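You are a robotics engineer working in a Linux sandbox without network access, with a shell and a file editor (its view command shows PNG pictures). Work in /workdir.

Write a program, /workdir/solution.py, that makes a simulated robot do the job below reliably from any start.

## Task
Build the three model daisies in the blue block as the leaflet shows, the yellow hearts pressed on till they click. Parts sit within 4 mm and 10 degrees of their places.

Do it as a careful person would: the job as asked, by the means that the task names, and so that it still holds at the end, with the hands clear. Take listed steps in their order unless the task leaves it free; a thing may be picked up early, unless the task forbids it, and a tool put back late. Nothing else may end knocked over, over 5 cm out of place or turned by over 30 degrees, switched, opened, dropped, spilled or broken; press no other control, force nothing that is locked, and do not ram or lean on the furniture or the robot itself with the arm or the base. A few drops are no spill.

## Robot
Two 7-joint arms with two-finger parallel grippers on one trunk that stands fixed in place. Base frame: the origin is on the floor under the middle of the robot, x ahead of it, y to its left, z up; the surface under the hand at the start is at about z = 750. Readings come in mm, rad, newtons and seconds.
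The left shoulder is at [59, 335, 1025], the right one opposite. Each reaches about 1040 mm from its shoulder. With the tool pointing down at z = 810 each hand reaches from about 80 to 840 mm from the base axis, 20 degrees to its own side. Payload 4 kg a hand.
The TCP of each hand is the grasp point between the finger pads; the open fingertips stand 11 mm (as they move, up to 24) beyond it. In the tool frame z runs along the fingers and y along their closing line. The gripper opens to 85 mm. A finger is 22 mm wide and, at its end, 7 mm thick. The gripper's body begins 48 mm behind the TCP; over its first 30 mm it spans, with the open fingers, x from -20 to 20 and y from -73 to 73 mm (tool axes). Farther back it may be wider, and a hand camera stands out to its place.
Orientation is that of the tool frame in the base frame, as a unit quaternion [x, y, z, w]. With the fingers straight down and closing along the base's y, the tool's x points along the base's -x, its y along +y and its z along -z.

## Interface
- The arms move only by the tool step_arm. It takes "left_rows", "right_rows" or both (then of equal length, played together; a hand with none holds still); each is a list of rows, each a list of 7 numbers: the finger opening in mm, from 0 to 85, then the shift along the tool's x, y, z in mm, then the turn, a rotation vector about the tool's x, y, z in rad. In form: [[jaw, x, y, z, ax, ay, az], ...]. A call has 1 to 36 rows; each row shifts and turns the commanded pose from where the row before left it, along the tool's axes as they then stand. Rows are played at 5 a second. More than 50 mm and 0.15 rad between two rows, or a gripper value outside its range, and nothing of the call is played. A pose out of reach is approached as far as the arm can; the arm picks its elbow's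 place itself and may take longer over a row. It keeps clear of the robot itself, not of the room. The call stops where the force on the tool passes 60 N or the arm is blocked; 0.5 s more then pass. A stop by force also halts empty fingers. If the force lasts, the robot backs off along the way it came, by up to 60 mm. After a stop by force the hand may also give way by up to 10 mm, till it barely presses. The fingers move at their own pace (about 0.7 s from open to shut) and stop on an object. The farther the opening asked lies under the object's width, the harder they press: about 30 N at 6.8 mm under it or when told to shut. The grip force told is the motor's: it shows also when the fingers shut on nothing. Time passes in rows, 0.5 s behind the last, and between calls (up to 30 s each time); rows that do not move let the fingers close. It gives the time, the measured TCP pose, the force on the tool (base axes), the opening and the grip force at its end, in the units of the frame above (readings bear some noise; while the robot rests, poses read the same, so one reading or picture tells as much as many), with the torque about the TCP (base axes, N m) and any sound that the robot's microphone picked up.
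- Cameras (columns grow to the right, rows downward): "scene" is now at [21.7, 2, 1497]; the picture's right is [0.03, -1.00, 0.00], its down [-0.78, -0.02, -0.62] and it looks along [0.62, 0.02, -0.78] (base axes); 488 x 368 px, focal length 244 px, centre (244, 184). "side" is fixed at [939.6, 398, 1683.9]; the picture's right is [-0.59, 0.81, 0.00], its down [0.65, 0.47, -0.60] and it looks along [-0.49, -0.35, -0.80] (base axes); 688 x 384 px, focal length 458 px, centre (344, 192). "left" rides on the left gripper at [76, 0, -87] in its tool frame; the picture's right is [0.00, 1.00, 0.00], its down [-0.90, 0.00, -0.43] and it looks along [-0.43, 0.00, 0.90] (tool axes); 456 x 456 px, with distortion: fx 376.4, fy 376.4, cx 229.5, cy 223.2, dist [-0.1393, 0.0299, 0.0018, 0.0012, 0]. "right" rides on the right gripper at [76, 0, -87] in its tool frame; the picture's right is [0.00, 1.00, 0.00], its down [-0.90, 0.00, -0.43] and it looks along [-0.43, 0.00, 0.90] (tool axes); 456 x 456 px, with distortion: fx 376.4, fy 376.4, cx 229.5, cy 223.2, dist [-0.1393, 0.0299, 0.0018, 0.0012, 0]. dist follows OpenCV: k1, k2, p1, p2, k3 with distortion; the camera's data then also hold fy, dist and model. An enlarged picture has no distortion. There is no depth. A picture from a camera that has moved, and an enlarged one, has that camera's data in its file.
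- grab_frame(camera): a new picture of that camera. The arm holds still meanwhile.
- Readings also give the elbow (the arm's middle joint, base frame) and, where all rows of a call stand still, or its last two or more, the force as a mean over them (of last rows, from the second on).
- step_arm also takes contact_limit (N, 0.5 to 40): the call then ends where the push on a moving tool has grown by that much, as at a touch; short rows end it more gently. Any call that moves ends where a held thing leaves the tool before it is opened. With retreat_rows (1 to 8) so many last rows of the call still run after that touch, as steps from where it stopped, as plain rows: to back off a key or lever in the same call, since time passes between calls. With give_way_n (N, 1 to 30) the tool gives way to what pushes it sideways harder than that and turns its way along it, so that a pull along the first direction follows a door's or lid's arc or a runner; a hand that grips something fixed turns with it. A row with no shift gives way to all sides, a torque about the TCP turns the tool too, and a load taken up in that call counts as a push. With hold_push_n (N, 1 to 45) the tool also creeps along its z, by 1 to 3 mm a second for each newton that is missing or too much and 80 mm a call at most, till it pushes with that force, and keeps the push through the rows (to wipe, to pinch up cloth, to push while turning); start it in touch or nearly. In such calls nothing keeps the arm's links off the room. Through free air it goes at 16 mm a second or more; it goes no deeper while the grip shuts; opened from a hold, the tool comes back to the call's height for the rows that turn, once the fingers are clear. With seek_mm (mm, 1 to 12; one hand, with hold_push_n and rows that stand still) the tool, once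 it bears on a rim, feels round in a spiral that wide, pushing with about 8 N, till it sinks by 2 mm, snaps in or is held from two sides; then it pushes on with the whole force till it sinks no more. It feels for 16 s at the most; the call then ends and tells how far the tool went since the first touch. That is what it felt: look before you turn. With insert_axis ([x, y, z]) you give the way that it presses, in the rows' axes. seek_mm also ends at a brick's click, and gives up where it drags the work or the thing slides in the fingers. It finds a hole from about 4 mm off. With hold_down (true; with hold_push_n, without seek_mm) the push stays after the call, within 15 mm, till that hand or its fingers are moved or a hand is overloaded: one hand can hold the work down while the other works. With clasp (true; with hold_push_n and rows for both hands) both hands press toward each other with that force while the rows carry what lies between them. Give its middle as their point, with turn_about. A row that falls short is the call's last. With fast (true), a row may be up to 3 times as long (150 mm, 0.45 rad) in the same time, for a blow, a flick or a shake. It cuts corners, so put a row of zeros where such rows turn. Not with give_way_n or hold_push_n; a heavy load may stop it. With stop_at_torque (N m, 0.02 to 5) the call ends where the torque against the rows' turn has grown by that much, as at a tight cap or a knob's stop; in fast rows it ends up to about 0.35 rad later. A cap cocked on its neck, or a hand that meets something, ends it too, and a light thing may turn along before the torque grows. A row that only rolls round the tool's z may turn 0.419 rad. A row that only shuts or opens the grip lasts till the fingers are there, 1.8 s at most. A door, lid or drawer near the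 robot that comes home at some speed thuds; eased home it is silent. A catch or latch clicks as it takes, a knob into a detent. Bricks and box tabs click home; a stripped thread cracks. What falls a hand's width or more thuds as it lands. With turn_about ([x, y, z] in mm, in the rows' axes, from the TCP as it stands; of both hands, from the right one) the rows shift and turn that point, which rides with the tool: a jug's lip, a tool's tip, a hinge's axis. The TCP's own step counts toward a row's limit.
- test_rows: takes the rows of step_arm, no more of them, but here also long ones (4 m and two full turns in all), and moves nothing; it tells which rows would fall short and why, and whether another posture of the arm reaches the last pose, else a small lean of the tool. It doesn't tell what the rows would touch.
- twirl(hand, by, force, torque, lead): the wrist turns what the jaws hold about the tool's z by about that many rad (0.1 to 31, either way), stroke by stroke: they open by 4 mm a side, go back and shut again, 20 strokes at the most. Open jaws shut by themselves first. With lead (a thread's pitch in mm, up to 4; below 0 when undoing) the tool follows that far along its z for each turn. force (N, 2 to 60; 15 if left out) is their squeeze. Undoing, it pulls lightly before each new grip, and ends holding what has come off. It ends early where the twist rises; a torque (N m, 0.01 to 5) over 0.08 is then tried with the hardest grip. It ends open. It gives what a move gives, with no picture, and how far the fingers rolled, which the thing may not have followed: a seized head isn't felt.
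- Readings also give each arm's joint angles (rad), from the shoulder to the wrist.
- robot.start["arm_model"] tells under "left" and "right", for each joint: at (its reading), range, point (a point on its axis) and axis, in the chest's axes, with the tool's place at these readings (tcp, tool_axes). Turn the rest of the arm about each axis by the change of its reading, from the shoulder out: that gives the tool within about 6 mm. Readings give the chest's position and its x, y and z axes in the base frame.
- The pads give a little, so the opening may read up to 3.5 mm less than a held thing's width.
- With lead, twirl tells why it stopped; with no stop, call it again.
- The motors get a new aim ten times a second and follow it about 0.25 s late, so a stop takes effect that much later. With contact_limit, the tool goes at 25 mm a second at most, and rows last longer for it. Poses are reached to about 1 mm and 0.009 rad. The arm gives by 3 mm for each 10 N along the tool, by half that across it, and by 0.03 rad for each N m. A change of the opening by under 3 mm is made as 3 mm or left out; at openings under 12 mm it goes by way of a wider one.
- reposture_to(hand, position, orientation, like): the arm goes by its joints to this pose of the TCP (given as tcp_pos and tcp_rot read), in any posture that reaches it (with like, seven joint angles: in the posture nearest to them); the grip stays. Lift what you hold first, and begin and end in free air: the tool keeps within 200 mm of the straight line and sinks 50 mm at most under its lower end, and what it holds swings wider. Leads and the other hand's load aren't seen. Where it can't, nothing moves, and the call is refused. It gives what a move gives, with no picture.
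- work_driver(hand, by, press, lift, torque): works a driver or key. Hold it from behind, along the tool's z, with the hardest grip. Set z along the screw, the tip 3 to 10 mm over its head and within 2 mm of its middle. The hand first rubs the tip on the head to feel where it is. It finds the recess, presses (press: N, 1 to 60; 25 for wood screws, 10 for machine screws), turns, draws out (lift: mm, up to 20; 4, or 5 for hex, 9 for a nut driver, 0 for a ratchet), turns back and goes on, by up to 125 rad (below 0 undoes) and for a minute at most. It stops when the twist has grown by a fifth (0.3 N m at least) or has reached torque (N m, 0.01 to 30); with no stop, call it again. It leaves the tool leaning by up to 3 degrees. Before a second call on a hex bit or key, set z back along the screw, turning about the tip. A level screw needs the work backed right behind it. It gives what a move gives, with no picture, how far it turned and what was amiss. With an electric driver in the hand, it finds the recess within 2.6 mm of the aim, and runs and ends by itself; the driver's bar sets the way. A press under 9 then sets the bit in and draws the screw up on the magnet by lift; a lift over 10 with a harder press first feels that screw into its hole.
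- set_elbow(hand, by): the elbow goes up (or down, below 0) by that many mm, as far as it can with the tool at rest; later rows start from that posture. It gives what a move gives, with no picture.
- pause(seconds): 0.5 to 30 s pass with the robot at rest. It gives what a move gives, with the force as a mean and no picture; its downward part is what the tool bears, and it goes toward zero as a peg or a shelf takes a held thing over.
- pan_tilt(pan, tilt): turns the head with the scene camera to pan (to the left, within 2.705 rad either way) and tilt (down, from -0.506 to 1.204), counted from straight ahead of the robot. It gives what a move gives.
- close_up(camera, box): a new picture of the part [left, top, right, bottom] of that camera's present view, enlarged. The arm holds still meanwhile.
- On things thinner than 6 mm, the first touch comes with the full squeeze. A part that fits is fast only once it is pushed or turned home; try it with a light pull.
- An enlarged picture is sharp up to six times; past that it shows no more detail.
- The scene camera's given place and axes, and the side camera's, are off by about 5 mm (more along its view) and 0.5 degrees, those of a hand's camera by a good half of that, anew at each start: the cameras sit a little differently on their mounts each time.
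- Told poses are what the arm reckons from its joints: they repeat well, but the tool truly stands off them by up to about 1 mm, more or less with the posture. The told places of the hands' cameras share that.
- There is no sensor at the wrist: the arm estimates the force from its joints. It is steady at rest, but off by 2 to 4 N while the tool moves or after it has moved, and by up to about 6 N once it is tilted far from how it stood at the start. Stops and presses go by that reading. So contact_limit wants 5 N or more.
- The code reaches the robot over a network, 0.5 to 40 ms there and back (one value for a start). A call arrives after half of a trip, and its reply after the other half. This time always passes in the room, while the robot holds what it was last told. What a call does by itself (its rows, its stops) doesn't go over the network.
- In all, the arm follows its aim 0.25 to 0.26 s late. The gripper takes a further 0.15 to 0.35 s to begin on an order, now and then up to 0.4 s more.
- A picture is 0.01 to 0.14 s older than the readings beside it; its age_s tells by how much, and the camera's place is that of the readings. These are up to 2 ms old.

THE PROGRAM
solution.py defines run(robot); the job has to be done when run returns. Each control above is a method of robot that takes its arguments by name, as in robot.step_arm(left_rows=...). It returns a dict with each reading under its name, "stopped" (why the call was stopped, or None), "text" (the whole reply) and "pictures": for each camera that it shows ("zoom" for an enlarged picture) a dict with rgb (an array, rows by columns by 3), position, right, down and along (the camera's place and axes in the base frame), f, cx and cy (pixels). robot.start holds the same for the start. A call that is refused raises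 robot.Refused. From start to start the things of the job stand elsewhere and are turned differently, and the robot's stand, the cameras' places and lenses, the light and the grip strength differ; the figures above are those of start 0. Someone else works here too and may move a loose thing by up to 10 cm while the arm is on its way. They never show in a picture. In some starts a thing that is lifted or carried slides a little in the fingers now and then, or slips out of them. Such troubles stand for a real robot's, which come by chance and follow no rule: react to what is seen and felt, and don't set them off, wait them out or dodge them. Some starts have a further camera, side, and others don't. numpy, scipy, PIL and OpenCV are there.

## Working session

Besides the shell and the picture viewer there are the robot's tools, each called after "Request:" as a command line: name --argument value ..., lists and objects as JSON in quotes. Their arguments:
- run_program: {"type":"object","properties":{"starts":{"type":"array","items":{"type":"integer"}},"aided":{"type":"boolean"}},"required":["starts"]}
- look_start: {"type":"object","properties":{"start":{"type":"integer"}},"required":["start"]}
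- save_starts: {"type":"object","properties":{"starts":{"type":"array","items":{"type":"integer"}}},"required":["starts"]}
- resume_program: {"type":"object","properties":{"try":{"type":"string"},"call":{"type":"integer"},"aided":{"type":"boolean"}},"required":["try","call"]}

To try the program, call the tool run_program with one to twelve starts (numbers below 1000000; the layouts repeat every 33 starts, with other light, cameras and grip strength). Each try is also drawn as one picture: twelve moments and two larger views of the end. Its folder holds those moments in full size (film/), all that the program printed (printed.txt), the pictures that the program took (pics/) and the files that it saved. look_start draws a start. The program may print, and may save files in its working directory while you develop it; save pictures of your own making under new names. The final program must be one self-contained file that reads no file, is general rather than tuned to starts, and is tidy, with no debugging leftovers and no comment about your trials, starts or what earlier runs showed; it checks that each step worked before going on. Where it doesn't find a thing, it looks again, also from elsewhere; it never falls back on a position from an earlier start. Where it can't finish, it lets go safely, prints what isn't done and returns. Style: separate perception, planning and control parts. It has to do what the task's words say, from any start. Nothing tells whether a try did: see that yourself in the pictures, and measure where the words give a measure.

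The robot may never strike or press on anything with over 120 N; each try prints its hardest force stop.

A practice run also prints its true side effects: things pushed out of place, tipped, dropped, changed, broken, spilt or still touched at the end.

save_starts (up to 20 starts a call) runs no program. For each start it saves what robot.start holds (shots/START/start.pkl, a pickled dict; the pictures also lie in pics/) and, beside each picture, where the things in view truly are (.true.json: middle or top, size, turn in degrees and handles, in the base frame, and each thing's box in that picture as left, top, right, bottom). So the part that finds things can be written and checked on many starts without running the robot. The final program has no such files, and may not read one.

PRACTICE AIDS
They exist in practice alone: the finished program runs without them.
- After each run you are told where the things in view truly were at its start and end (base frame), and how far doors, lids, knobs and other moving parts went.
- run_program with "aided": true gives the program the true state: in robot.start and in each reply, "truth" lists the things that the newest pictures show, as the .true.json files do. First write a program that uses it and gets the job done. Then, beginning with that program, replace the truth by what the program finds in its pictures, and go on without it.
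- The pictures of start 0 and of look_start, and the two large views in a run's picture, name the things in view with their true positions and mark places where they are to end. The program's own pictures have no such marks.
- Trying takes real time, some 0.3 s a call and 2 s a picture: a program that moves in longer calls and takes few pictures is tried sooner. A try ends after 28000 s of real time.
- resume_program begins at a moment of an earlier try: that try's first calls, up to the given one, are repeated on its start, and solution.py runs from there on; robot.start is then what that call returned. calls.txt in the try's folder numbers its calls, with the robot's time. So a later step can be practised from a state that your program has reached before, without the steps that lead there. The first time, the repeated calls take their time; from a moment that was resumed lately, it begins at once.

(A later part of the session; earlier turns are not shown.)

```bash
cd /workdir && cat src/00_head.py src/05_shapes.py
```

```text
"""Build three model daisies in the blue block: stems, leaf pairs, calyxes, petal rings, hearts.

Lengths are in mm, poses are 4 x 4 matrices in the base frame. A part's own frame has its origin in
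the middle of its underside and z along its hole or shaft.
The file has five parts: geometry, perception, planning, control and the job itself.
"""
import contextlib
import itertools
from dataclasses import dataclass, field

import cv2
import numpy as np
from scipy.spatial.transform import Rotation

# ======================================================================================================
# Geometry
# ======================================================================================================

UP = np.array([0.0, 0.0, 1.0])
TOOL_DOWN = np.diag([-1.0, 1.0, -1.0])
TABLE_Z = 750.0
BOARD_Z = TABLE_Z + 12.0


class Setback(Exception):
    """A step didn't work; the caller may look again and retry."""


class Lost(Setback):
    """A thing can't be found, however one looks."""


def unit(v):
    return np.asarray(v, float) / np.linalg.norm(v)


def turn(axis, degrees):
    return Rotation.from_rotvec(unit(axis) * np.radians(degrees)).as_matrix()


def make_pose(rotation=None, position=(0.0, 0.0, 0.0)):
    pose = np.eye(4)
    if rotation is not None:
        pose[:3, :3] = rotation
    pose[:3, 3] = position
    return pose


def moved(pose, shift):
    return make_pose(pose[:3, :3], pose[:3, 3] + shift)


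def carry(pose, points):
    """Points given in a pose's frame, expressed in the frame that the pose is given in."""
    return np.asarray(points, float) @ pose[:3, :3].T + pose[:3, 3]


def turned(pose, rotation, pivot):
    return make_pose(rotation, pivot - rotation @ pivot) @ pose


def inverse(pose):
    return make_pose(pose[:3, :3].T, -pose[:3, :3].T @ pose[:3, 3])


def angle_between(a, b):
    return np.degrees(np.arctan2(np.linalg.norm(np.cross(a, b)), np.dot(a, b)))


def swing(a, b):
    """The shortest rotation that takes direction a to direction b."""
    axis = np.cross(a, b)
    if np.linalg.norm(axis) < 1e-9:
        axis = np.cross(a, [0.6, 0.8, 0.0])
    return turn(axis, angle_between(a, b))


def heading(degrees):
    return np.array([np.cos(np.radians(degrees)), np.sin(np.radians(degrees)), 0.0])


def azimuth(v):
    return np.degrees(np.arctan2(v[1], v[0]))


def hand_rotation(yaw, tilt):
    """The hand points down and leans by tilt toward the heading yaw; its camera is on top if tilt > 0."""
    return turn(UP, yaw) @ TOOL_DOWN @ turn([0, 1, 0], tilt)


def grid(*axes):
    return np.array(list(itertools.product(*axes)), float)


def span(low, high, step):
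    return np.linspace(low, high, int(np.ceil(abs(high - low) / step)) + 1)


CAMERA_MOUNT = make_pose(np.array([[0, 1, 0], [-0.9024, 0, -0.4309], [-0.4309, 0, 0.9024]]).T, [76.3, 0, -87])
PAD_HALF, PAD_TIP, PAD_BACK = 11.0, 24.3, -13.2     # finger pads in the tool frame, jaws nearly shut
PAD_MIDDLE = np.array([0.0, 0.0, PAD_TIP - 9])      # about where a held part touches them


# ======================================================================================================
# The kit
# ======================================================================================================

HOLE_DEPTH = 27.5


def lathe(*profile, sides=36):
    """The corners of a convex turned solid, from (radius, z) pairs."""
    return np.array([r * heading(a) + z * UP for r, z in profile for a in np.arange(sides) * 360 / sides])


def balls(points, radius):
    """Obstacles are kept as balls: rows of x, y, z and radius."""
    points = np.reshape(points, (-1, 3))
    return np.c_[points, np.full(len(points), float(radius))]


def rod(a, b, radius):
    """Balls along a line."""
    count = int(np.linalg.norm(np.subtract(b, a)) / max(3.0, 0.6 * radius)) + 2
    return balls(np.linspace(a, b, count), radius)


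@dataclass(eq=False)
class Shape:
    """A kind of thing, made up of convex solids."""
    name: str
    colour: str
    solids: list
    width: float = 0.0                          # between the pads
    bands: tuple = ()                           # stretches of the axis that the pads may hold
    seat: float = 0.0                           # how far its underside ends under the stem's tip
    marks: tuple = ()                           # dark patches on it: their corners, and the way that they face
    finger_floor: float = -np.inf               # the fingers must stay this far over its underside
    ragged: float = 0.0                         # how far its true outline strays from that of the solids
    is_round: bool = True
    leeway: float = 3.5                         # it counts as down on its seat within this height

    def __post_init__(self):
        self.points = np.vstack(self.solids)
        self.bounds = (self.points.min(0), self.points.max(0))
        self.height = self.bounds[1][2]
        self.radius = np.linalg.norm(self.points[:, :2], axis=1).max()
        self.middle = UP * self.height / 2
        self.entry = self.seat or HOLE_DEPTH    # how far it slides from where it first meets its place


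def mouths(radius, height):
    return (lathe((radius, height)), UP), (lathe((radius + 0.3, 0)), -UP)


def wing_solids():
    """Both wings of a leaf pair, in short slices; each rib is distance from the hub's axis, half width, z."""
    ribs = [(6, 3.2, 2.8), (10, 3.9, 5.2), (13.4, 6.4, 6.9), (17, 6.0, 7.9), (20.7, 8.1, 8.2), (24, 6.2, 7.9),
            (27.9, 7.7, 6.8), (31, 4.8, 5.3), (35, 4.2, 3.1), (37.2, 1.0, 1.6)]
    sections = [grid([x], (-w, w), (z - 0.5, z + 0.5)) for x, w, z in ribs]
    return [np.vstack(pair) * (side, 1, 1) for side in (1, -1) for pair in zip(sections, sections[1:])]


def stem_shape(size, length):
    shoulder, collar = length - CALYX.seat, length - LEAF.seat
    solids = [lathe((2.0, 0), (3.5, 2), (3.5, shoulder), sides=24),
              lathe((3.5, collar - 6.5), (6, collar - 2), (6, collar), sides=24),
              lathe((2, shoulder), (2, length - 2), (1.1, length), sides=24)]
    spots = [spot for spot in (length - 60, length - 139) if 60 < spot < 125]
    stem = Shape(f"{size} stem", "green", solids, 7.0, tuple((spot - 14, spot + 14) for spot in spots))
    stem.middle = UP * shoulder / 2
    return stem


LEAF = Shape("leaf pair", "green", [lathe((7, 0), (7, 14))] + wing_solids(), 14.0, ((0.5, 14),), 82.0,
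             mouths(3.9, 14), is_round=False)
CALYX = Shape("calyx", "green", [lathe((7.2, 0), (8.9, 2), (8.9, 11))], 17.8, ((2, 11),), 26.0,
              mouths(2.3, 11))
RING = Shape("petal ring", "white", [lathe((28.7, 1), (28.7, 2.5)), lathe((6.5, 0), (6.5, 12))], 13.0, ((3, 12),), 15.0,
             mouths(2.3, 12), finger_floor=4.3, ragged=1.8)
HEART = Shape("heart", "yellow", [lathe((11, 0), (11, 10.5), (9.7, 13), (6.5, 15), (0, 16))], 22.0, ((0, 11),), 11.0,
              ((lathe((7.7, 0)), -UP),), finger_floor=1.5, leeway=6.0)
FITTINGS = (LEAF, CALYX, RING, HEART)           # in the leaflet's order
STEMS = (stem_shape("short", 141), stem_shape("tall", 211), stem_shape("medium", 176))
HOLES = (80.0, 0.0, -80.0)                      # along the block, from its left end: one for each of STEMS
BLOCK = Shape("block", "blue", [np.vstack([grid((-118 + a, 118 - a), (-42 + b, 42 - b), (c, 34 - c))
                                           for a, b, c in ((0, 3, 3), (3, 0, 3), (3, 3, 0), (1.3, 1.3, 1.3))])],
              marks=[(lathe((6.0, 34)) + (along, 0, 0), UP) for along in HOLES], is_round=False)
LEAFLET_LEAN = make_pose(turn((1, 0, 0), 27))
LEAFLET = Shape("leaflet", "white", [carry(LEAFLET_LEAN, grid((-213, 213), (-1, 0), (0, 290)))])
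REST_HEIGHT, REST_PLACES = 16.0, (36, 114)      # a stem lies this high over the board, on rests this far from its tip


@dataclass(eq=False)
class Part:
    shape: Shape
    pose: np.ndarray

    @property
    def middle(self):
        return carry(self.pose, self.shape.middle)

    @property
    def tilt(self):
        return angle_between(self.pose[:3, 2], UP)

    @property
    def lowest(self):
        return carry(self.pose, self.shape.points)[:, 2].min()

    @property
    def balls(self):
        shape = self.shape
        if shape in STEMS:
            collar = shape.height - LEAF.seat - 3
            local = [rod(3.5 * UP, (shape.height - CALYX.seat - 2) * UP, 3.5), balls(collar * UP, 6),
                     rod((shape.height - CALYX.seat) * UP, (shape.height - 2) * UP, 2)]
        elif shape is BLOCK:
            local = [balls(grid(span(-114, 114, 7), span(-38, 38, 7), [30]), 4)]
        elif shape is LEAFLET:
            props = [(x, y, z) for x, y, z in grid((-165, 165), span(-140, -35, 25), span(15, 215, 25)) if z < -2 * y - 45]
            local = [balls(carry(LEAFLET_LEAN, grid(span(-209, 209, 11), [-4], span(4, 286, 11))), 7), balls(props, 20)]
        elif shape is RING:
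            local = [balls(lathe(*((r, 1) for r in (10, 15, 20, 25, 29))), 2), balls(5.5 * UP, 6.5)]
        elif shape is LEAF:
            local = [balls(shape.points, 0.5)]
        else:
            local = [balls(lathe((shape.radius - 3, 3), (shape.radius - 3, shape.height - 3), sides=10), 3)]
        local = np.vstack(local)
        return np.c_[carry(self.pose, local[:, :3]), local[:, 3]]


def rest_balls(stem):
    """The two rests under a lying stem."""
    frames = [make_pose(turn(UP, azimuth(stem.pose[:3, 2])), (*carry(stem.pose, (stem.shape.height - d) * UP)[:2], BOARD_Z))
              for d in REST_PLACES]
    return np.vstack([balls(carry(frame, grid((-2, 2), (-10, -5, 5, 10), (8, 15))), 3) for frame in frames])


@dataclass(eq=False)
class Daisy:
    """One of the three flowers: its hole and the parts that it has so far, the stem first."""
    stem: Shape
    along: float
    parts: list = field(default_factory=list)
    has_clicked: bool = False

    @property
    def shapes(self):
        return (self.stem,) + FITTINGS

    def has(self, shape):
        return any(part.shape is shape for part in self.parts)

    @property
    def tip(self):
        return carry(self.parts[0].pose, self.stem.height * UP)

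    def seat(self, shape):
        """The pose of a fitting that sits in its place, but for its turn about the stem."""
        return self.parts[0].pose @ make_pose(None, (self.stem.height - shape.seat) * UP)

    def move(self, change):
        for part in self.parts:
            part.pose = change @ part.pose


class Scene:
    """What is known of the things on the table."""

    def __init__(self):
        self.block = self.board = self.leaflet = None
        self.loose = []
        self.daisies = [Daisy(stem, along) for stem, along in zip(STEMS, HOLES)]
        self.fixtures = {"stand": np.vstack([rod((60, side * 330, 740), (60, side * 330, 1000), 62) for side in (1, -1)]
                                            + [rod((0, 0, 740), (0, 0, 1560), 60)])}

    def hole(self, daisy):
        """The pose of a stem that stands in the daisy's hole."""
        return self.block.pose @ make_pose(None, (daisy.along, 0, BLOCK.height - HOLE_DEPTH))

    def move_block(self, pose):
        self.block = self.block or Part(BLOCK, pose)
        for daisy in self.daisies:
            daisy.move(pose @ inverse(self.block.pose))
        self.block.pose = pose

    def remove(self, part):
        for parts in [self.loose] + [daisy.parts for daisy in self.daisies]:
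            if part in parts:
                parts.remove(part)

    @property
    def standing(self):
        """The block, what is built in it, and the leaflet."""
        things = [self.block, self.leaflet] + [part for daisy in self.daisies for part in daisy.parts]
        return [thing for thing in things if thing is not None]

    def obstacles(self, without=()):
        return np.vstack([t.balls for t in self.standing + self.loose if t not in without] + list(self.fixtures.values()))
```

```bash
cd /workdir && cat src/60_job.py src/50_lookout.py
```

```text
# ======================================================================================================
# The job
# ======================================================================================================

ATTEMPTS = 9
AWKWARD = 7.0           # a transfer that costs more is made easier by laying the part down elsewhere first
TOUCH = 8.0             # newtons
FEELERS = [np.zeros(3)] + [radius * heading(yaw) for radius in (0.9, 1.8) for yaw in np.array([0, 180, 120, 300, 240, 60]) + 33 * radius]


class Builder:
    """Takes parts and puts them on the daisies."""

    def __init__(self, robot):
        self.link, self.scene = Link(robot), Scene()
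        self.crew = Crew(self.link, self.scene)
        self.lookout = Lookout(self.crew)
        self.is_upset = False

    def prepare(self):
        for hand in self.crew.hands:
            hand.glide(moved(hand.aim, max(0.0, SAFE_Z - hand.aim[2, 3]) * UP), 30)
        for hand in self.crew.hands:
            self.crew.park(hand)
            self.lookout.calibrate(hand)
        for attempt in range(4):
            with contextlib.suppress(Setback):
                return self.lookout.survey(by_hands=attempt % 2 == 1, anew=True)
        raise Lost("the block on its board isn't to be found")

    def pick(self, part, transfer):
        hand, shape = transfer.hand, part.shape
        lift = 45.0 if part in self.scene.loose else shape.entry + 14
        self.lookout.misses.append(part.middle)
        self.crew.make_way(hand)
        hand.set_jaw(shape.width + OPENING)
        grip = part.pose @ inverse(transfer.load_pose)
        way = way_up(grip)
        self.crew.travel(hand, moved(grip, max(HOVER, lift - 7) * way))
        self.lookout.check_part(hand, part, carry(grip, PAD_MIDDLE))
        grip = part.pose @ inverse(transfer.load_pose)
        try:
            if not hand.creep(grip, way, (24, 14)):
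                hand.feel(grip, TOUCH, 3.0)
            short = (inverse(hand.pose) @ grip)[:3, 3]
            if np.linalg.norm(short) > 3.5:
                raise Setback(f"something is in the way to the {shape.name}")
            hand.take(shape, moved(transfer.load_pose, short * (1, 0, 1)))
            self.scene.remove(part)
            self.lookout.misses.pop()
        finally:
            hand.glide(moved(hand.aim, lift * way))
        self.lookout.check_load(hand)

    def _placement(self, hand, destination):
        best = best_placement(hand, hand.load, hand.load_pose, destination, self.scene)
        if best is None:
            raise Setback(f"the {hand.side} hand can't bring the {hand.load.name} there")
        return best[1]

    def set_down(self, hand, destination):
        placement = self._placement(hand, destination)
        self.crew.travel(hand, destination.aiming_pose(placement))
        self.lookout.check_load(hand)
        part = Part(hand.load, placement @ hand.load_pose)
        sink = min(part.lowest, Body.of_hand(hand.width).lowest(placement) - 1) - BOARD_Z
        hand.feel(moved(placement, -sink * UP), TOUCH)
        hand.let_go()
        self.scene.loose.append(Part(part.shape, moved(part.pose, (BOARD_Z - part.lowest) * UP)))
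        hand.glide(moved(hand.aim, 45 * UP))

    def line_up(self, hand, daisy):
        """Bring the held part over its place till the camera agrees. Returns the tool pose in which it is seated."""
        host = daisy.parts[0] if daisy.parts else self.scene.block
        for _ in range(3):
            destination = daisy_destination(self.scene, daisy, hand.load)
            placement = self._placement(hand, destination)
            self.crew.travel(hand, destination.aiming_pose(placement))
            place = inverse(host.pose) @ placement @ hand.load_pose
            self.lookout.check_load(hand)
            self.lookout.check_place(hand, daisy)
            seated = host.pose @ place @ inverse(hand.load_pose)
            if angle_between(seated[:3, 2], placement[:3, 2]) < 5 and np.linalg.norm((seated - placement)[:3, 3]) < 10:
                return seated
        raise Setback(f"the {hand.load.name} doesn't keep still in the fingers")

    def slide_home(self, hand, seated, axis):
        """Lower the held part by feel, and feel round where it catches. Returns how far over its seat it ends."""
        shape = hand.load
        narrows = shape.entry - CALYX.seat * (shape is LEAF)

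        def height():
            return (hand.pose[:3, 3] - seated[:3, 3]) @ axis

        hand.glide(moved(seated, (shape.entry + 12) * axis))
        if hand.creep(seated, axis, narrows + np.array([9, 6, 3.5])):
            return height()
        for offset in FEELERS:
            if offset.any():
                hand.glide(moved(seated, offset + (height() + 3) * axis), 2.0)
            hand.feel(moved(seated, offset - 3 * axis), TOUCH + 4 * (shape in STEMS), 2.0)
            if not shape.leeway < height() < shape.entry - 5:
                break
        return height()

    def fit(self, hand, daisy):
        """Put the held part in its place, let go and draw back."""
        shape = hand.load
        for offset in FEELERS[:5]:
            seated = moved(self.line_up(hand, daisy), offset)
            part = Part(shape, seated @ hand.load_pose)
            axis, clicks = part.pose[:3, 2], self.link.clicks
            try:
                if self.slide_home(hand, seated, axis) < shape.leeway:
                    hand.let_go()
                    daisy.parts.append(part)
                    daisy.has_clicked = shape is HEART and self.link.clicks > clicks
                    return
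            finally:
                if shape in STEMS and hand.load is None:
                    hand.glide(moved(hand.aim, -45 * hand.aim[:3, 2]))
                else:
                    hand.glide(moved(seated, (shape.entry + 12) * axis))
        raise Setback(f"the {shape.name} doesn't go on")

    def deliver(self, part, daisy, may_relay):
        """Bring a part to its daisy, or, where it lies badly for that, to a better place on the board."""
        hands, scene = self.crew.hands, self.scene
        transfer = plan_transfer(hands, part, daisy_destination(scene, daisy, part.shape), scene)
        if transfer is None or may_relay and transfer.cost > AWKWARD:
            spots = board_destination(scene, part.shape, part)
            relay = plan_transfer(hands, part, spots, scene)
            if relay:
                self.pick(part, relay)
                return self.set_down(relay.hand, spots)
        if transfer is None:
            self.lookout.misses.append(part.middle)
            raise Setback(f"there is no way to take the {part.shape.name}")
        self.pick(part, transfer)
        return self.fit(transfer.hand, daisy)

    def press(self, daisy):
        """Push a heart down with the shut fingertips, harder and harder till it clicks."""
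        hand, pose = plan_press(self.crew.hands, daisy, self.scene)
        self.crew.make_way(hand)
        hand.set_jaw(0)
        self.crew.travel(hand, moved(pose, 25 * UP))
        clicks = self.link.clicks
        try:
            hand.creep(pose, UP, (15, 9))
            for force in (14, 26, 40, 40):
                hand.feel(moved(pose, -(4 + force / 2.5) * UP), force, 1.5)
                daisy.has_clicked = self.link.clicks > clicks
                if daisy.has_clicked:
                    break
        finally:
            hand.glide(moved(pose, 25 * UP))

    def confirm(self, daisy, may_redo):
        """Whether a daisy's newest part sits right. If it doesn't, it is put on anew or sought on the table."""
        part = daisy.parts[-1]
        pose = self.lookout.check_fitted(self.crew.working or self.crew.nearest(part.middle), part)
        if pose is None:
            spare = sum(not other.has(part.shape) for other in self.scene.daisies if part.shape in other.shapes)
            self.lookout.survey()
            if sum(other.shape is part.shape for other in self.scene.loose) > spare:
                self.scene.remove(part)
                return False
            return True
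        too_high = (pose - part.pose)[2, 3] > part.shape.leeway + 0.5
        askew = part.shape is LEAF and abs(pose[:3, 0] @ self.scene.block.pose[:3, 1]) > np.sin(np.radians(6))
        if (too_high or askew) and may_redo:
            part.pose = pose
            self.deliver(part, daisy, may_relay=False)
            return False
        part.pose = moved(pose, (part.pose - pose)[2, 3] * UP)
        return True

    def recover(self):
        """After a setback: lay down what a hand still holds and look at everything anew."""
        for hand in self.crew.hands:
            if hand.is_holding:
                self.set_down(hand, board_destination(self.scene, hand.load, held=hand.pose @ hand.load_pose))
            hand.load = None
        self.lookout.survey()
        self.is_upset = False

    def add(self, daisy, shape):
        """Give a daisy its next part. Returns whether that worked."""
        for attempt in range(ATTEMPTS):
            try:
                if self.is_upset:
                    self.recover()
                if not daisy.has(shape):
                    self.deliver(self.lookout.find(shape), daisy, may_relay=attempt < 2)
                if daisy.has(shape) and self.confirm(daisy, may_redo=attempt < ATTEMPTS - 3):
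                    if shape is HEART and not daisy.has_clicked:
                        self.press(daisy)
                    if shape is not HEART or daisy.has_clicked:
                        return True
            except Lost as loss:
                print(loss)
                return False
            except Setback as setback:
                print(f"Trying again: {setback}")
                self.is_upset = True
        return False

    def finish(self):
        if any(hand.load for hand in self.crew.hands):
            with contextlib.suppress(Setback):
                self.recover()
        with contextlib.suppress(Setback):
            self.crew.make_way()


def run(robot):
    builder = Builder(robot)
    daisies = sorted(builder.scene.daisies, key=lambda daisy: daisy.stem.height)
    undone = {}
    try:
        builder.prepare()
    except Setback as setback:
        print(f"Nothing is built: {setback}")
        return
    for step in range(1 + len(FITTINGS)):
        for daisy in daisies:
            if daisy not in undone and not builder.add(daisy, daisy.shapes[step]):
                undone[daisy] = daisy.shapes[step]
    builder.finish()
    for daisy, shape in undone.items():
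        print(f"Not done: the daisy with the {daisy.stem.name}, from the {shape.name} on.")
    if not undone:
        print("All three daisies are built.")
class Lookout:
    """Takes the cameras where they are needed and keeps the scene up to date."""

    def __init__(self, crew):
        self.crew, self.scene = crew, crew.scene
        self.head_error = np.zeros(3)
        self.misses = []                        # places where a part wasn't found or couldn't be taken

    def calibrate(self, hand):
        results = []
        while len(results) < 3 and not any(share > 0.42 for _, share in results):
            if results:
                hand.glide(moved(hand.aim, (70, 0, 0)), 30)
            views = {}
            for opening in PAD_FACES:
                hand.set_jaw(opening)
                views[opening] = hand.view(carry(hand.pose, (PAD_HALF, 0, 5)), 24 + 0.3 * opening)
                views[opening].camera, views[opening].hidden[:] = CAMERA_MOUNT, 0
            results.append(camera_mount(views))
        hand.mount = max(results, key=lambda result: result[1])[0]

    def _sweep(self):
        """Pictures of the work area from the hands, high over it."""
        views = []
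        for y, x in grid((340, 1, -340), (340, 640)):
            target = np.array([x, y, BOARD_Z])
            hand = self.crew.nearest(target)
            with contextlib.suppress(Setback):
                self.crew.go_look(hand, target, (0, 15, 30), 480)
                views.append(hand.view())
        if not views:
            raise Setback("the hands get no view of the table")
        return views

    def _furnish(self, views):
        overhead = Overhead(views, WORK_AREA)
        board, wood = spot_board(overhead, self.scene.block)
        leaflet = board and spot_leaflet(overhead, views, board, wood)
        if leaflet is None:
            raise Setback("the board with the leaflet isn't to be seen")
        self.scene.board, self.scene.leaflet = board, leaflet

    def _inspect_block(self):
        block, views = self.scene.block, []
        hand = self.crew.nearest(block.middle)
        for slants in ((8, 20, 30), (42, 52)):
            self.crew.go_look(hand, block.middle, slants, 320, range(-60, 61, 20))
            views.append(hand.view(block.middle, 150))
        pose = locate_block(block, views, (14, 7, 3, 1.5))
        if pose is None:
            raise Setback("the block isn't where it was seen")
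        self.scene.move_block(pose)

    def survey(self, by_hands=False, anew=False):
        """Find the loose parts, and the block if it has moved; anew, the board and the leaflet too.

        A hand's close look at the block shows how far the head camera is off.
        """
        scene = self.scene
        views = self._sweep() if by_hands else self.crew.head_views(self.head_error)
        seen = spot_block(Overhead(views, WORK_AREA), views)
        if anew and seen is None:
            raise Setback("the block isn't to be seen")
        if anew or seen and np.linalg.norm(seen.middle - scene.block.middle) > 7:
            scene.move_block(seen.pose)
            if anew:
                self._furnish(views)
            self._inspect_block()
        if anew and not by_hands:
            error = scene.block.middle - seen.middle
            self.head_error = self.head_error + error
            for view in views:
                view.camera = moved(view.camera, error)
            self._furnish(views)
        masked = [carry(thing.pose, solid) for thing in scene.standing for solid in thing.shape.solids]
        scene.loose = spot_parts(views, WORK_AREA, masked)

    def _misses_near(self, point):
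        return sum(np.linalg.norm(miss - point) < 25 for miss in self.misses)

    def _inspect(self, guess):
        """Look at a part from above and from the side; from another side where it was missed before."""
        shape, misses = guess.shape, self._misses_near(guess.middle)
        distance, half = (240, 0.6 * shape.height) if shape in STEMS else (180, shape.radius + 20)
        yaws = np.arange(0, 360, 20)
        if shape in STEMS or shape is LEAF:
            yaws = azimuth(guess.pose[:3, 2 if shape in STEMS else 0]) + grid((90, 270), (-35, -15, 0, 15, 35)).sum(1)
        if misses:
            yaws = np.random.default_rng(misses).permutation(yaws)[:len(yaws) // 2]
        nearest = self.crew.nearest(guess.middle)
        for hand in (nearest, self.crew.other(nearest)):
            with contextlib.suppress(Setback):
                views = []
                for slants in ((0, 12), (45, 35, 55)):
                    self.crew.go_look(hand, guess.middle, slants, distance, yaws if views or shape in STEMS else None)
                    views.append(hand.view(guess.middle, half))
                part = locate_part(guess, views)
                if part:
                    self.scene.fixtures["board"] = board_edge(self.scene.board, part, views)
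                return part
        return None

    def find(self, shape):
        """A loose part of a shape, placed exactly."""
        scene = self.scene
        for attempt in range(6):
            guess = min((part for part in scene.loose if part.shape is shape), default=None, key=lambda part:
                        400 * self._misses_near(part.middle) + np.linalg.norm(part.middle - scene.block.middle))
            part = guess and self._inspect(guess)
            if part:
                scene.loose[scene.loose.index(guess)] = part
                if shape in STEMS and part.lowest > BOARD_Z + 6:
                    scene.fixtures.setdefault(shape.name, rest_balls(part))
                return part
            if guess:
                self.misses.append(guess.middle)
            self.survey(by_hands=attempt % 3 == 1 and not guess)
        raise Lost(f"no {shape.name} is to be found")

    def check_part(self, hand, part, spot):
        """A last look at the spot where a part is to be gripped."""
        pose = relocate(part, hand.view(spot, 50 if part.shape in STEMS else part.shape.radius + 14))
        if pose is None:
            raise Setback(f"the {part.shape.name} isn't where it was")
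        part.pose = pose

    def check_load(self, hand):
        """See how a part sits in the fingers."""
        shape = hand.load
        if not hand.is_holding:
            raise Setback(f"the {shape.name} isn't in the {hand.side} hand")
        pose = hand.pose @ hand.load_pose
        grip = np.clip(carry(inverse(hand.load_pose), PAD_MIDDLE)[2], 0, shape.height)
        if shape in STEMS:
            view = hand.view(carry(pose, 0.55 * grip * UP), 0.6 * grip, of_load=True)
        else:
            view = hand.view(carry(pose, shape.middle), shape.radius + 10, of_load=True)
        load_pose, share = locate_load(shape, hand.pose, hand.load_pose, view)
        if share > 0.3:
            hand.load_pose = load_pose

    def check_place(self, hand, daisy):
        """See just where the hole or the stem's tip is that the held part goes to."""
        if daisy.parts:
            pose = locate_stem(daisy, hand.view(daisy.tip - 8 * UP, 24))
            if pose is None:
                raise Setback(f"the tip of the {daisy.stem.name} isn't where it was")
            daisy.move(pose @ inverse(daisy.parts[0].pose))
        else:
            pose = locate_block(self.scene.block, [hand.view()], (5, 2.5, 1.2))
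            if pose is None:
                raise Setback("the block isn't where it was")
            if np.linalg.norm(pose[:3, 3] - self.scene.block.pose[:3, 3]) > 2:
                self.scene.move_block(pose)

    def check_fitted(self, hand, part):
        """The pose of a part that was just put on a daisy, or None, after looks from up to four places."""
        shape = part.shape
        target, half = (carry(part.pose, (shape.height - 45) * UP), 55) if shape in STEMS else (part.middle, shape.radius + 14)
        views = [hand.view(target, half)] if hand is self.crew.working and shape not in STEMS else []
        yaws = range(10, 360, 20) if shape in STEMS else range(50, 311, 20)
        for _ in range(4 - len(views)):
            with contextlib.suppress(Setback):
                yaw = self.crew.go_look(hand, target, (50, 40, 60), 190, yaws)
                yaws = [other for other in yaws if angle_between(heading(other), heading(yaw)) > 55] or yaws
                views.append(hand.view(target, half))
            pose = locate_fitted(part, views[-2:]) if len(views) > 1 else None
            if pose is not None:
                return pose
        return None
```

```bash
cd /workdir && cat src/40_control.py src/45_crew.py tmp/trace.py build.sh
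```

```text
# ======================================================================================================
# Control
# ======================================================================================================

SAFE_Z = 1090.0          # a hand this high is over everything on the table


class Link:
    """The line to the robot; it keeps the newest readings and counts the clicks heard."""

    def __init__(self, robot):
        self.robot = robot
        self.readings = dict(robot.start)
        self.clicks = 0

    def call(self, name, **arguments):
        try:
            reply = getattr(self.robot, name)(**arguments)
        except self.robot.Refused as refusal:
            raise Setback(f"{name} was refused: {refusal}") from refusal
        self.readings.update(reply)
        self.clicks += sum(line.count("click") for line in reply["text"].splitlines() if line.startswith("heard"))
        return reply

    def close_up(self, camera, box):
        return self.call("close_up", camera=camera, box=[int(round(b)) for b in box])["pictures"]["zoom"]


class Hand:
    """One arm with its gripper and camera. Aim is the pose that the arm was last sent to."""

    def __init__(self, link, side):
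        self.link, self.side = link, side
        self.kinematics = Kinematics(link.readings, side)
        self.lens = link.readings["pictures"][side]
        self.mount = CAMERA_MOUNT
        self.aim = self.pose
        self.jaw = 85.0
        self.load = self.load_pose = None

    def _reading(self, name):
        return np.array(self.link.readings[f"{self.side}_{name}"], float)

    @property
    def pose(self):
        return make_pose(Rotation.from_quat(self._reading("tcp_rot")).as_matrix(), self._reading("tcp_pos"))

    @property
    def joints(self):
        return self._reading("joint angles")

    @property
    def width(self):
        return float(self._reading("width"))

    @property
    def body(self):
        return Body.of_hand(self.width, self.load, self.load_pose)

    @property
    def is_holding(self):
        return self.load is not None and self.jaw + 1.5 < self.width < self.load.width + 2.5

    @property
    def lag(self):
        """How far the tool is from its aim, a turn counting as at a lever of 150 mm."""
        error = inverse(self.aim) @ self.pose
        return max(np.linalg.norm(error[:3, 3]), 150 * Rotation.from_matrix(error[:3, :3]).magnitude())

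    def play(self, poses, **options):
        """Step through tool poses. Returns whether a contact limit ended it; any other stop is a setback."""
        for first in range(0, len(poses), 36):
            start, rows = self.aim, []
            for pose in poses[first:first + 36]:
                step = inverse(self.aim) @ pose
                rows.append([self.jaw, *step[:3, 3].tolist(), *Rotation.from_matrix(step[:3, :3]).as_rotvec().tolist()])
                self.aim = pose
            stopped = self.link.call("step_arm", **{f"{self.side}_rows": rows}, **options)["stopped"]
            if stopped and "as much as was asked" in stopped:
                way = unit(self.aim[:3, 3] - start[:3, 3])
                self.aim = moved(self.aim, way * (way @ (self.pose[:3, 3] - self.aim[:3, 3])))
                return True
            if stopped:
                self.aim = self.pose
                raise Setback(f"the {self.side} hand {stopped}")
        return False

    def line_to(self, goal):
        start = to_station(self.aim)
        return np.array([start, near_twist(to_station(goal), start[5])])

    def _run(self, corners, shift):
        stations = np.vstack([corners[:1], along_route(corners, shift)])
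        ending = stations[-2] + np.array([[0.6], [0.9], [1.0], [1.0]]) * (stations[-1] - stations[-2])
        self.play(list(to_poses(np.vstack([stations[1:-1], ending]))))

    def follow(self, corners, shift=ROW_SHIFT):
        """Run along a route, slow down, come to rest, and make up for what is then amiss."""
        self._run(corners, shift)
        if self.lag > 2.2:
            self.rest()
        if 2.2 < self.lag < 25:
            goal, self.aim = self.aim, self.pose
            self._run(self.line_to(goal), 10)
        if self.lag > 5:
            self.aim = self.pose
            raise Setback(f"the {self.side} hand fell short of its pose")

    def glide(self, goal, shift=15.0):
        """A short straight move."""
        self.follow(self.line_to(goal), shift)

    def creep(self, goal, way, distances):
        """Close in on a goal in stages, making up at each for how the arm hangs off its line. Returns whether it touched."""
        for distance in distances:
            if self.feel(moved(goal, distance * way), 12, 4.0):
                return True
            error = self.pose[:3, 3] - self.aim[:3, 3]
            self.aim = moved(self.aim, 0.7 * (error - way * (way @ error)))
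        return False

    def feel(self, goal, limit, shift=2.5):
        """A slow straight move that ends at a touch. Returns whether it touched."""
        return self.play(list(to_poses(along_route(self.line_to(goal), shift))), contact_limit=limit)

    def rest(self):
        self.play([self.aim] * 3)

    def reposture(self, pose, joints):
        self.link.call("reposture_to", hand=self.side, position=pose[:3, 3].tolist(),
                       orientation=Rotation.from_matrix(pose[:3, :3]).as_quat().tolist(), like=joints.tolist())
        self.aim = self.pose

    def set_jaw(self, opening):
        if abs(opening - self.jaw) > 0.5:
            self.jaw = float(opening)
            self.rest()

    def take(self, shape, load_pose):
        self.load, self.load_pose = shape, load_pose
        self.set_jaw(max(0.0, shape.width - 7))
        if not self.is_holding:
            self.let_go()
            raise Setback(f"the fingers missed the {shape.name}")

    def let_go(self):
        opening, self.load = self.load.width + OPENING, None
        self.set_jaw(opening)

    def view(self, target=None, half=None, of_load=False):
        """A picture of the space within half mm of a target, or of all that the camera sees."""
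        camera = self.pose @ self.mount
        size = self.lens["rgb"].shape[0]
        box = (0, 0, size, size)
        if target is not None:
            local = carry(inverse(camera), target)
            offset = local[:2] / max(local[2], 1.0)
            middle = self.lens["f"] * offset * (1 + self.lens["dist"][0] * min(offset @ offset, 0.8))
            reach = np.clip(self.lens["f"] * half / max(local[2], 1.0), size / 12, size / 2)
            middle = np.clip(middle + (self.lens["cx"], self.lens["cy"]), reach, size - reach)
            box = (*(middle - reach), *(middle + reach))
        view = View(self.link.close_up(self.side, box), camera)
        solids = [grid(*zip(*corners)) for corners in finger_boxes(self.width) + HAND_BOXES[:1]]
        if self.load and not of_load:
            solids += [carry(self.load_pose, solid) for solid in self.load.solids]
        view.hidden = view.cover([carry(self.pose, solid) for solid in solids])
        return view


class Crew:
    """Both arms in the scene. One works while the other waits at its own side."""

    def __init__(self, link, scene):
        self.link, self.scene = link, scene
        self.hands = [Hand(link, "left"), Hand(link, "right")]
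        self.working = None

    def nearest(self, point):
        return self.hands[0 if point[1] > 0 else 1]

    def other(self, hand):
        return self.hands[hand is self.hands[0]]

    def obstacles(self, hand):
        other = self.other(hand)
        return np.vstack([self.scene.obstacles(), arm_balls(other.kinematics, other.joints)])

    def _route(self, hand, goal):
        return find_route(hand.kinematics, hand.joints, hand.aim, goal, hand.body, self.obstacles(hand))

    def park(self, hand):
        """Take a hand out of the way and out of the head camera's view, into its usual posture."""
        home = hand.kinematics.forward(PARK_JOINTS[None])[0][0]
        route = self._route(hand, home) if self.scene.block else None
        if route is None:
            hand.glide(moved(hand.aim, max(0.0, SAFE_Z - hand.aim[2, 3]) * UP), 30)
            route = self._route(hand, home)
        if route is not None:
            hand.follow(route)
        if route is None or np.abs(hand.joints - PARK_JOINTS).max() > 0.5:
            hand.reposture(home, PARK_JOINTS)
        self.working = None

    def make_way(self, hand=None):
        if self.working not in (None, hand):
            self.park(self.working)

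    def travel(self, hand, goal):
        self.make_way(hand)
        if hand.body.gap(goal, self.obstacles(hand)) < 0:
            raise Setback(f"the {hand.side} hand has no room at {goal[:3, 3].round()}")
        route = self._route(hand, goal)
        if route is None and self.working:
            self.park(hand)
            route = self._route(hand, goal)
        if route is None:
            raise Setback(f"the {hand.side} hand finds no way to {goal[:3, 3].round()}")
        self.working = hand
        hand.follow(route)

    def go_look(self, hand, target, slants, distance, yaws=None):
        """Bring a hand's camera to a view of the target, at the first slant that gives one. Returns its yaw."""
        self.make_way(hand)
        obstacles = self.obstacles(hand)
        choices = itertools.chain.from_iterable(viewpoints(hand, target, slant, distance, obstacles, yaws) for slant in slants)
        choices = list(itertools.islice(choices, 3))
        if not choices:
            raise Setback(f"the {hand.side} hand has no view of {target.round()}")
        pose, yaw = next((c for c in choices if self._route(hand, c[0]) is not None), choices[0])
        self.travel(hand, pose)
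        return yaw

    def head_views(self, error):
        """Enlarged pictures of the whole work area from the head, whose camera is off its told place by error."""
        self.make_way()
        self.link.call("pan_tilt", pan=0.0, tilt=1.05)
        picture = self.link.call("grab_frame", camera="scene")["pictures"]["scene"]
        whole = View(picture)
        height, width = whole.rgb.shape[:2]
        pixels = whole.project(grid(*WORK_AREA.T, [BOARD_Z]))
        low, high = np.maximum(pixels.min(0), 0), np.minimum(pixels.max(0), (width, height))
        size = max((high - low) / (width, height)) / 2.9 * np.array([width, height])
        corners = grid(*(np.linspace(a, b - s, int(np.ceil((b - a) / s))) for a, b, s in zip(low, high, size)))
        camera = moved(whole.camera, error)
        return [View(self.link.close_up("scene", (*corner, *(corner + size))), camera) for corner in corners]



# ---------------- dev tracing (not part of the final program)
import pickle, traceback, time, functools, sys
exec(open('/workdir/tmp/truth.py').read())
np.set_printoptions(precision=1,suppress=True,linewidth=200)
REC=[]; LOG=[]; OUT=open('trace.txt','w'); CTX=[]; STATE={}
def note(*a):
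    print('%6.1f'%STATE.get('clock',0),'  '*len(CTX)+' '.join(str(x) for x in a),file=OUT,flush=True)
_print=print
def print(*a,**k):
    if 'file' not in k: note('PRINT',*a)
    _print(*a,**k)
_call=Link.call
def call(self,name,**a):
    r=_call(self,name,**a); STATE['clock']=r.get('clock',STATE.get('clock',0)); STATE['n']=STATE.get('n',0)+1
    if r.get('truth'): STATE['truth']=r['truth']['things'] if isinstance(r['truth'],dict) else r['truth']
    extra=[l for l in r['text'].split('\n') if l.startswith('heard') or 'leant' in l]
    if r.get('stopped') and 'as much as' not in r['stopped']: extra.append(r['stopped'])
    if extra: note('TEXT',extra)
    return r
Link.call=call
_play=Hand.play
def play(self,poses,**o):
    try: r=_play(self,poses,**o); return r
    finally: LOG.append(dict(n=STATE['n'],clock=STATE['clock'],side=self.side,ctx=tuple(CTX),aim=self.aim,pose=self.pose,joints=self.joints,force=self._reading('force'),o=o,rows=len(poses)))
Hand.play=play
_feel=Hand.feel
def feel(self,goal,limit,shift=2.5):
    r=_feel(self,goal,limit,shift)
    if CTX and CTX[-1] in ('slide_home','press') or r: note('feel','TOUCH' if r else 'free','off',self.pose[:3,3]-goal[:3,3],'F',self._reading('force'))
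    return r
Hand.feel=feel
def keep(v,hand=None,**k):
    REC.append(dict(tag=CTX[-1] if CTX else '',ctx=tuple(CTX),clock=STATE['clock'],side=hand and hand.side,rgb=cv2.imencode('.png',v.rgb)[1],f=v.f,centre=v.centre,camera=v.camera,hidden=cv2.imencode('.png',v.hidden)[1],tool=hand and hand.pose,width=hand and hand.width,truth=STATE.get('truth'),**k)); v.rec=len(REC)-1; return v
_view=Hand.view
Hand.view=lambda self,*a,**k: keep(_view(self,*a,**k),self)
_hv=Crew.head_views
Crew.head_views=lambda self,e: [keep(v,head=True) for v in _hv(self,e)]
def brief(x):
    if isinstance(x,Part): return f'{x.shape.name}@{x.middle}'
    if isinstance(x,(Shape,)): return x.name
    if isinstance(x,Daisy): return x.stem.name.split()[0]
    if isinstance(x,Hand): return x.side
    if isinstance(x,Transfer): u=x.load_pose[:3,2]; return f'{x.hand.side} cost {x.cost:.1f} tilt {np.degrees(np.arctan2(u[0],-u[2])):.0f}'
    if isinstance(x,(bool,float,np.floating,np.bool_)): return f'{x:.2f}' if isinstance(x,float) else str(x)
    return ''
def wrap(cls,*names):
    for name in names:
        def w(self,*a,_f=getattr(cls,name),_n=name,**k):
            if not _n.startswith(('check','line','slide')): note(_n,*map(brief,a),f'#{STATE.get("n",0)}' if _n=='add' else '')
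            CTX.append(_n)
            try:
                r=_f(self,*a,**k)
                if _n in('slide_home','confirm'): note('->',brief(r))
                return r
            finally: CTX.pop()
        setattr(cls,name,w)
wrap(Builder,'add','pick','set_down','line_up','slide_home','fit','press','confirm','recover')
wrap(Lookout,'calibrate','survey','_inspect','check_part','check_load','check_place','check_fitted')
_bf=best_fit
def best_fit(*a,**k):
    r=_bf(*a,**k); STATE.setdefault('shares',[]).append(r[1]); return r
def verr(shape,pose):
    if not STATE.get('truth') or pose is None: return ''
    c=carry(pose,shape.height/2*UP); T=[t for t in STATE['truth'] if (truth_part(t) or Part(None,None)).shape is shape]
    if not T: return ''
    t=min(T,key=lambda t:np.linalg.norm(t['centre']-c)); return f"| err {c-t['centre']} ttilt {t['tilt']}"
FITS=[]
def logged(name,describe):
    f=globals()[name]
    def w(*a):
        STATE['shares']=[]; r=f(*a); shape,before,after,views=describe(r,*a)
        FITS.append(dict(name=name,clock=STATE['clock'],shape=shape.name,solids=shape.solids if shape.name=='tip' else None,before=before,after=after,views=[v.rec for v in views],shares=STATE['shares']))
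        ref=shape.middle if name!='locate_stem' else shape.points[:,2].max()*UP
        note(name,'s',' '.join('%.2f'%s for s in STATE['shares']),'NONE' if after is None else f'd {carry(after,ref)-carry(before,ref)} turn {np.degrees(Rotation.from_matrix(after[:3,:3]@before[:3,:3].T).magnitude()):.1f} tilt {angle_between(after[:3,2],UP):.1f}',verr(shape,after),f'[{len(FITS)-1}]')
        return r
    globals()[name]=w
logged('locate_part',lambda r,g,vs:(g.shape,g.pose,r and r.pose,vs))
logged('locate_block',lambda r,g,vs,re:(BLOCK,g.pose,r,vs))
logged('relocate',lambda r,p,v:(p.shape,p.pose,r,[v]))
logged('locate_load',lambda r,sh,tool,lp,v:(sh,tool@lp,tool@r[0],[v]))
logged('locate_stem',lambda r,d,v:(crown(d),d.parts[0].pose,r,[v]))
logged('locate_fitted',lambda r,p,vs:(p.shape,p.pose,r,vs))
_sp=spot_parts
def spot_parts(*a):
    r=_sp(*a); note('spotted',' '.join(f'{p.shape.name[:3]}({p.middle[0]:.0f},{p.middle[1]:.0f})' for p in r)); return r
_cm=camera_mount
def camera_mount(v):
    r=_cm(v); note('mount',r[0][:3,3]-CAMERA_MOUNT[:3,3],'%.2f'%r[1]); return r
_take=Hand.take
def take(self,*a):
    _take(self,*a); note('width',self.width)
Hand.take=take
_run=run
def run(robot):
    try: _run(robot)
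    except Exception: traceback.print_exc(); note(traceback.format_exc())
    pickle.dump(LOG,open('log.pkl','wb')); pickle.dump(REC,open('rec.pkl','wb')); pickle.dump(FITS,open('fits.pkl','wb'))
#!/bin/bash
cd /workdir; cat src/[0-9]*.py $@ > solution.py; python3 -c "import ast;ast.parse(open('solution.py').read())"
```

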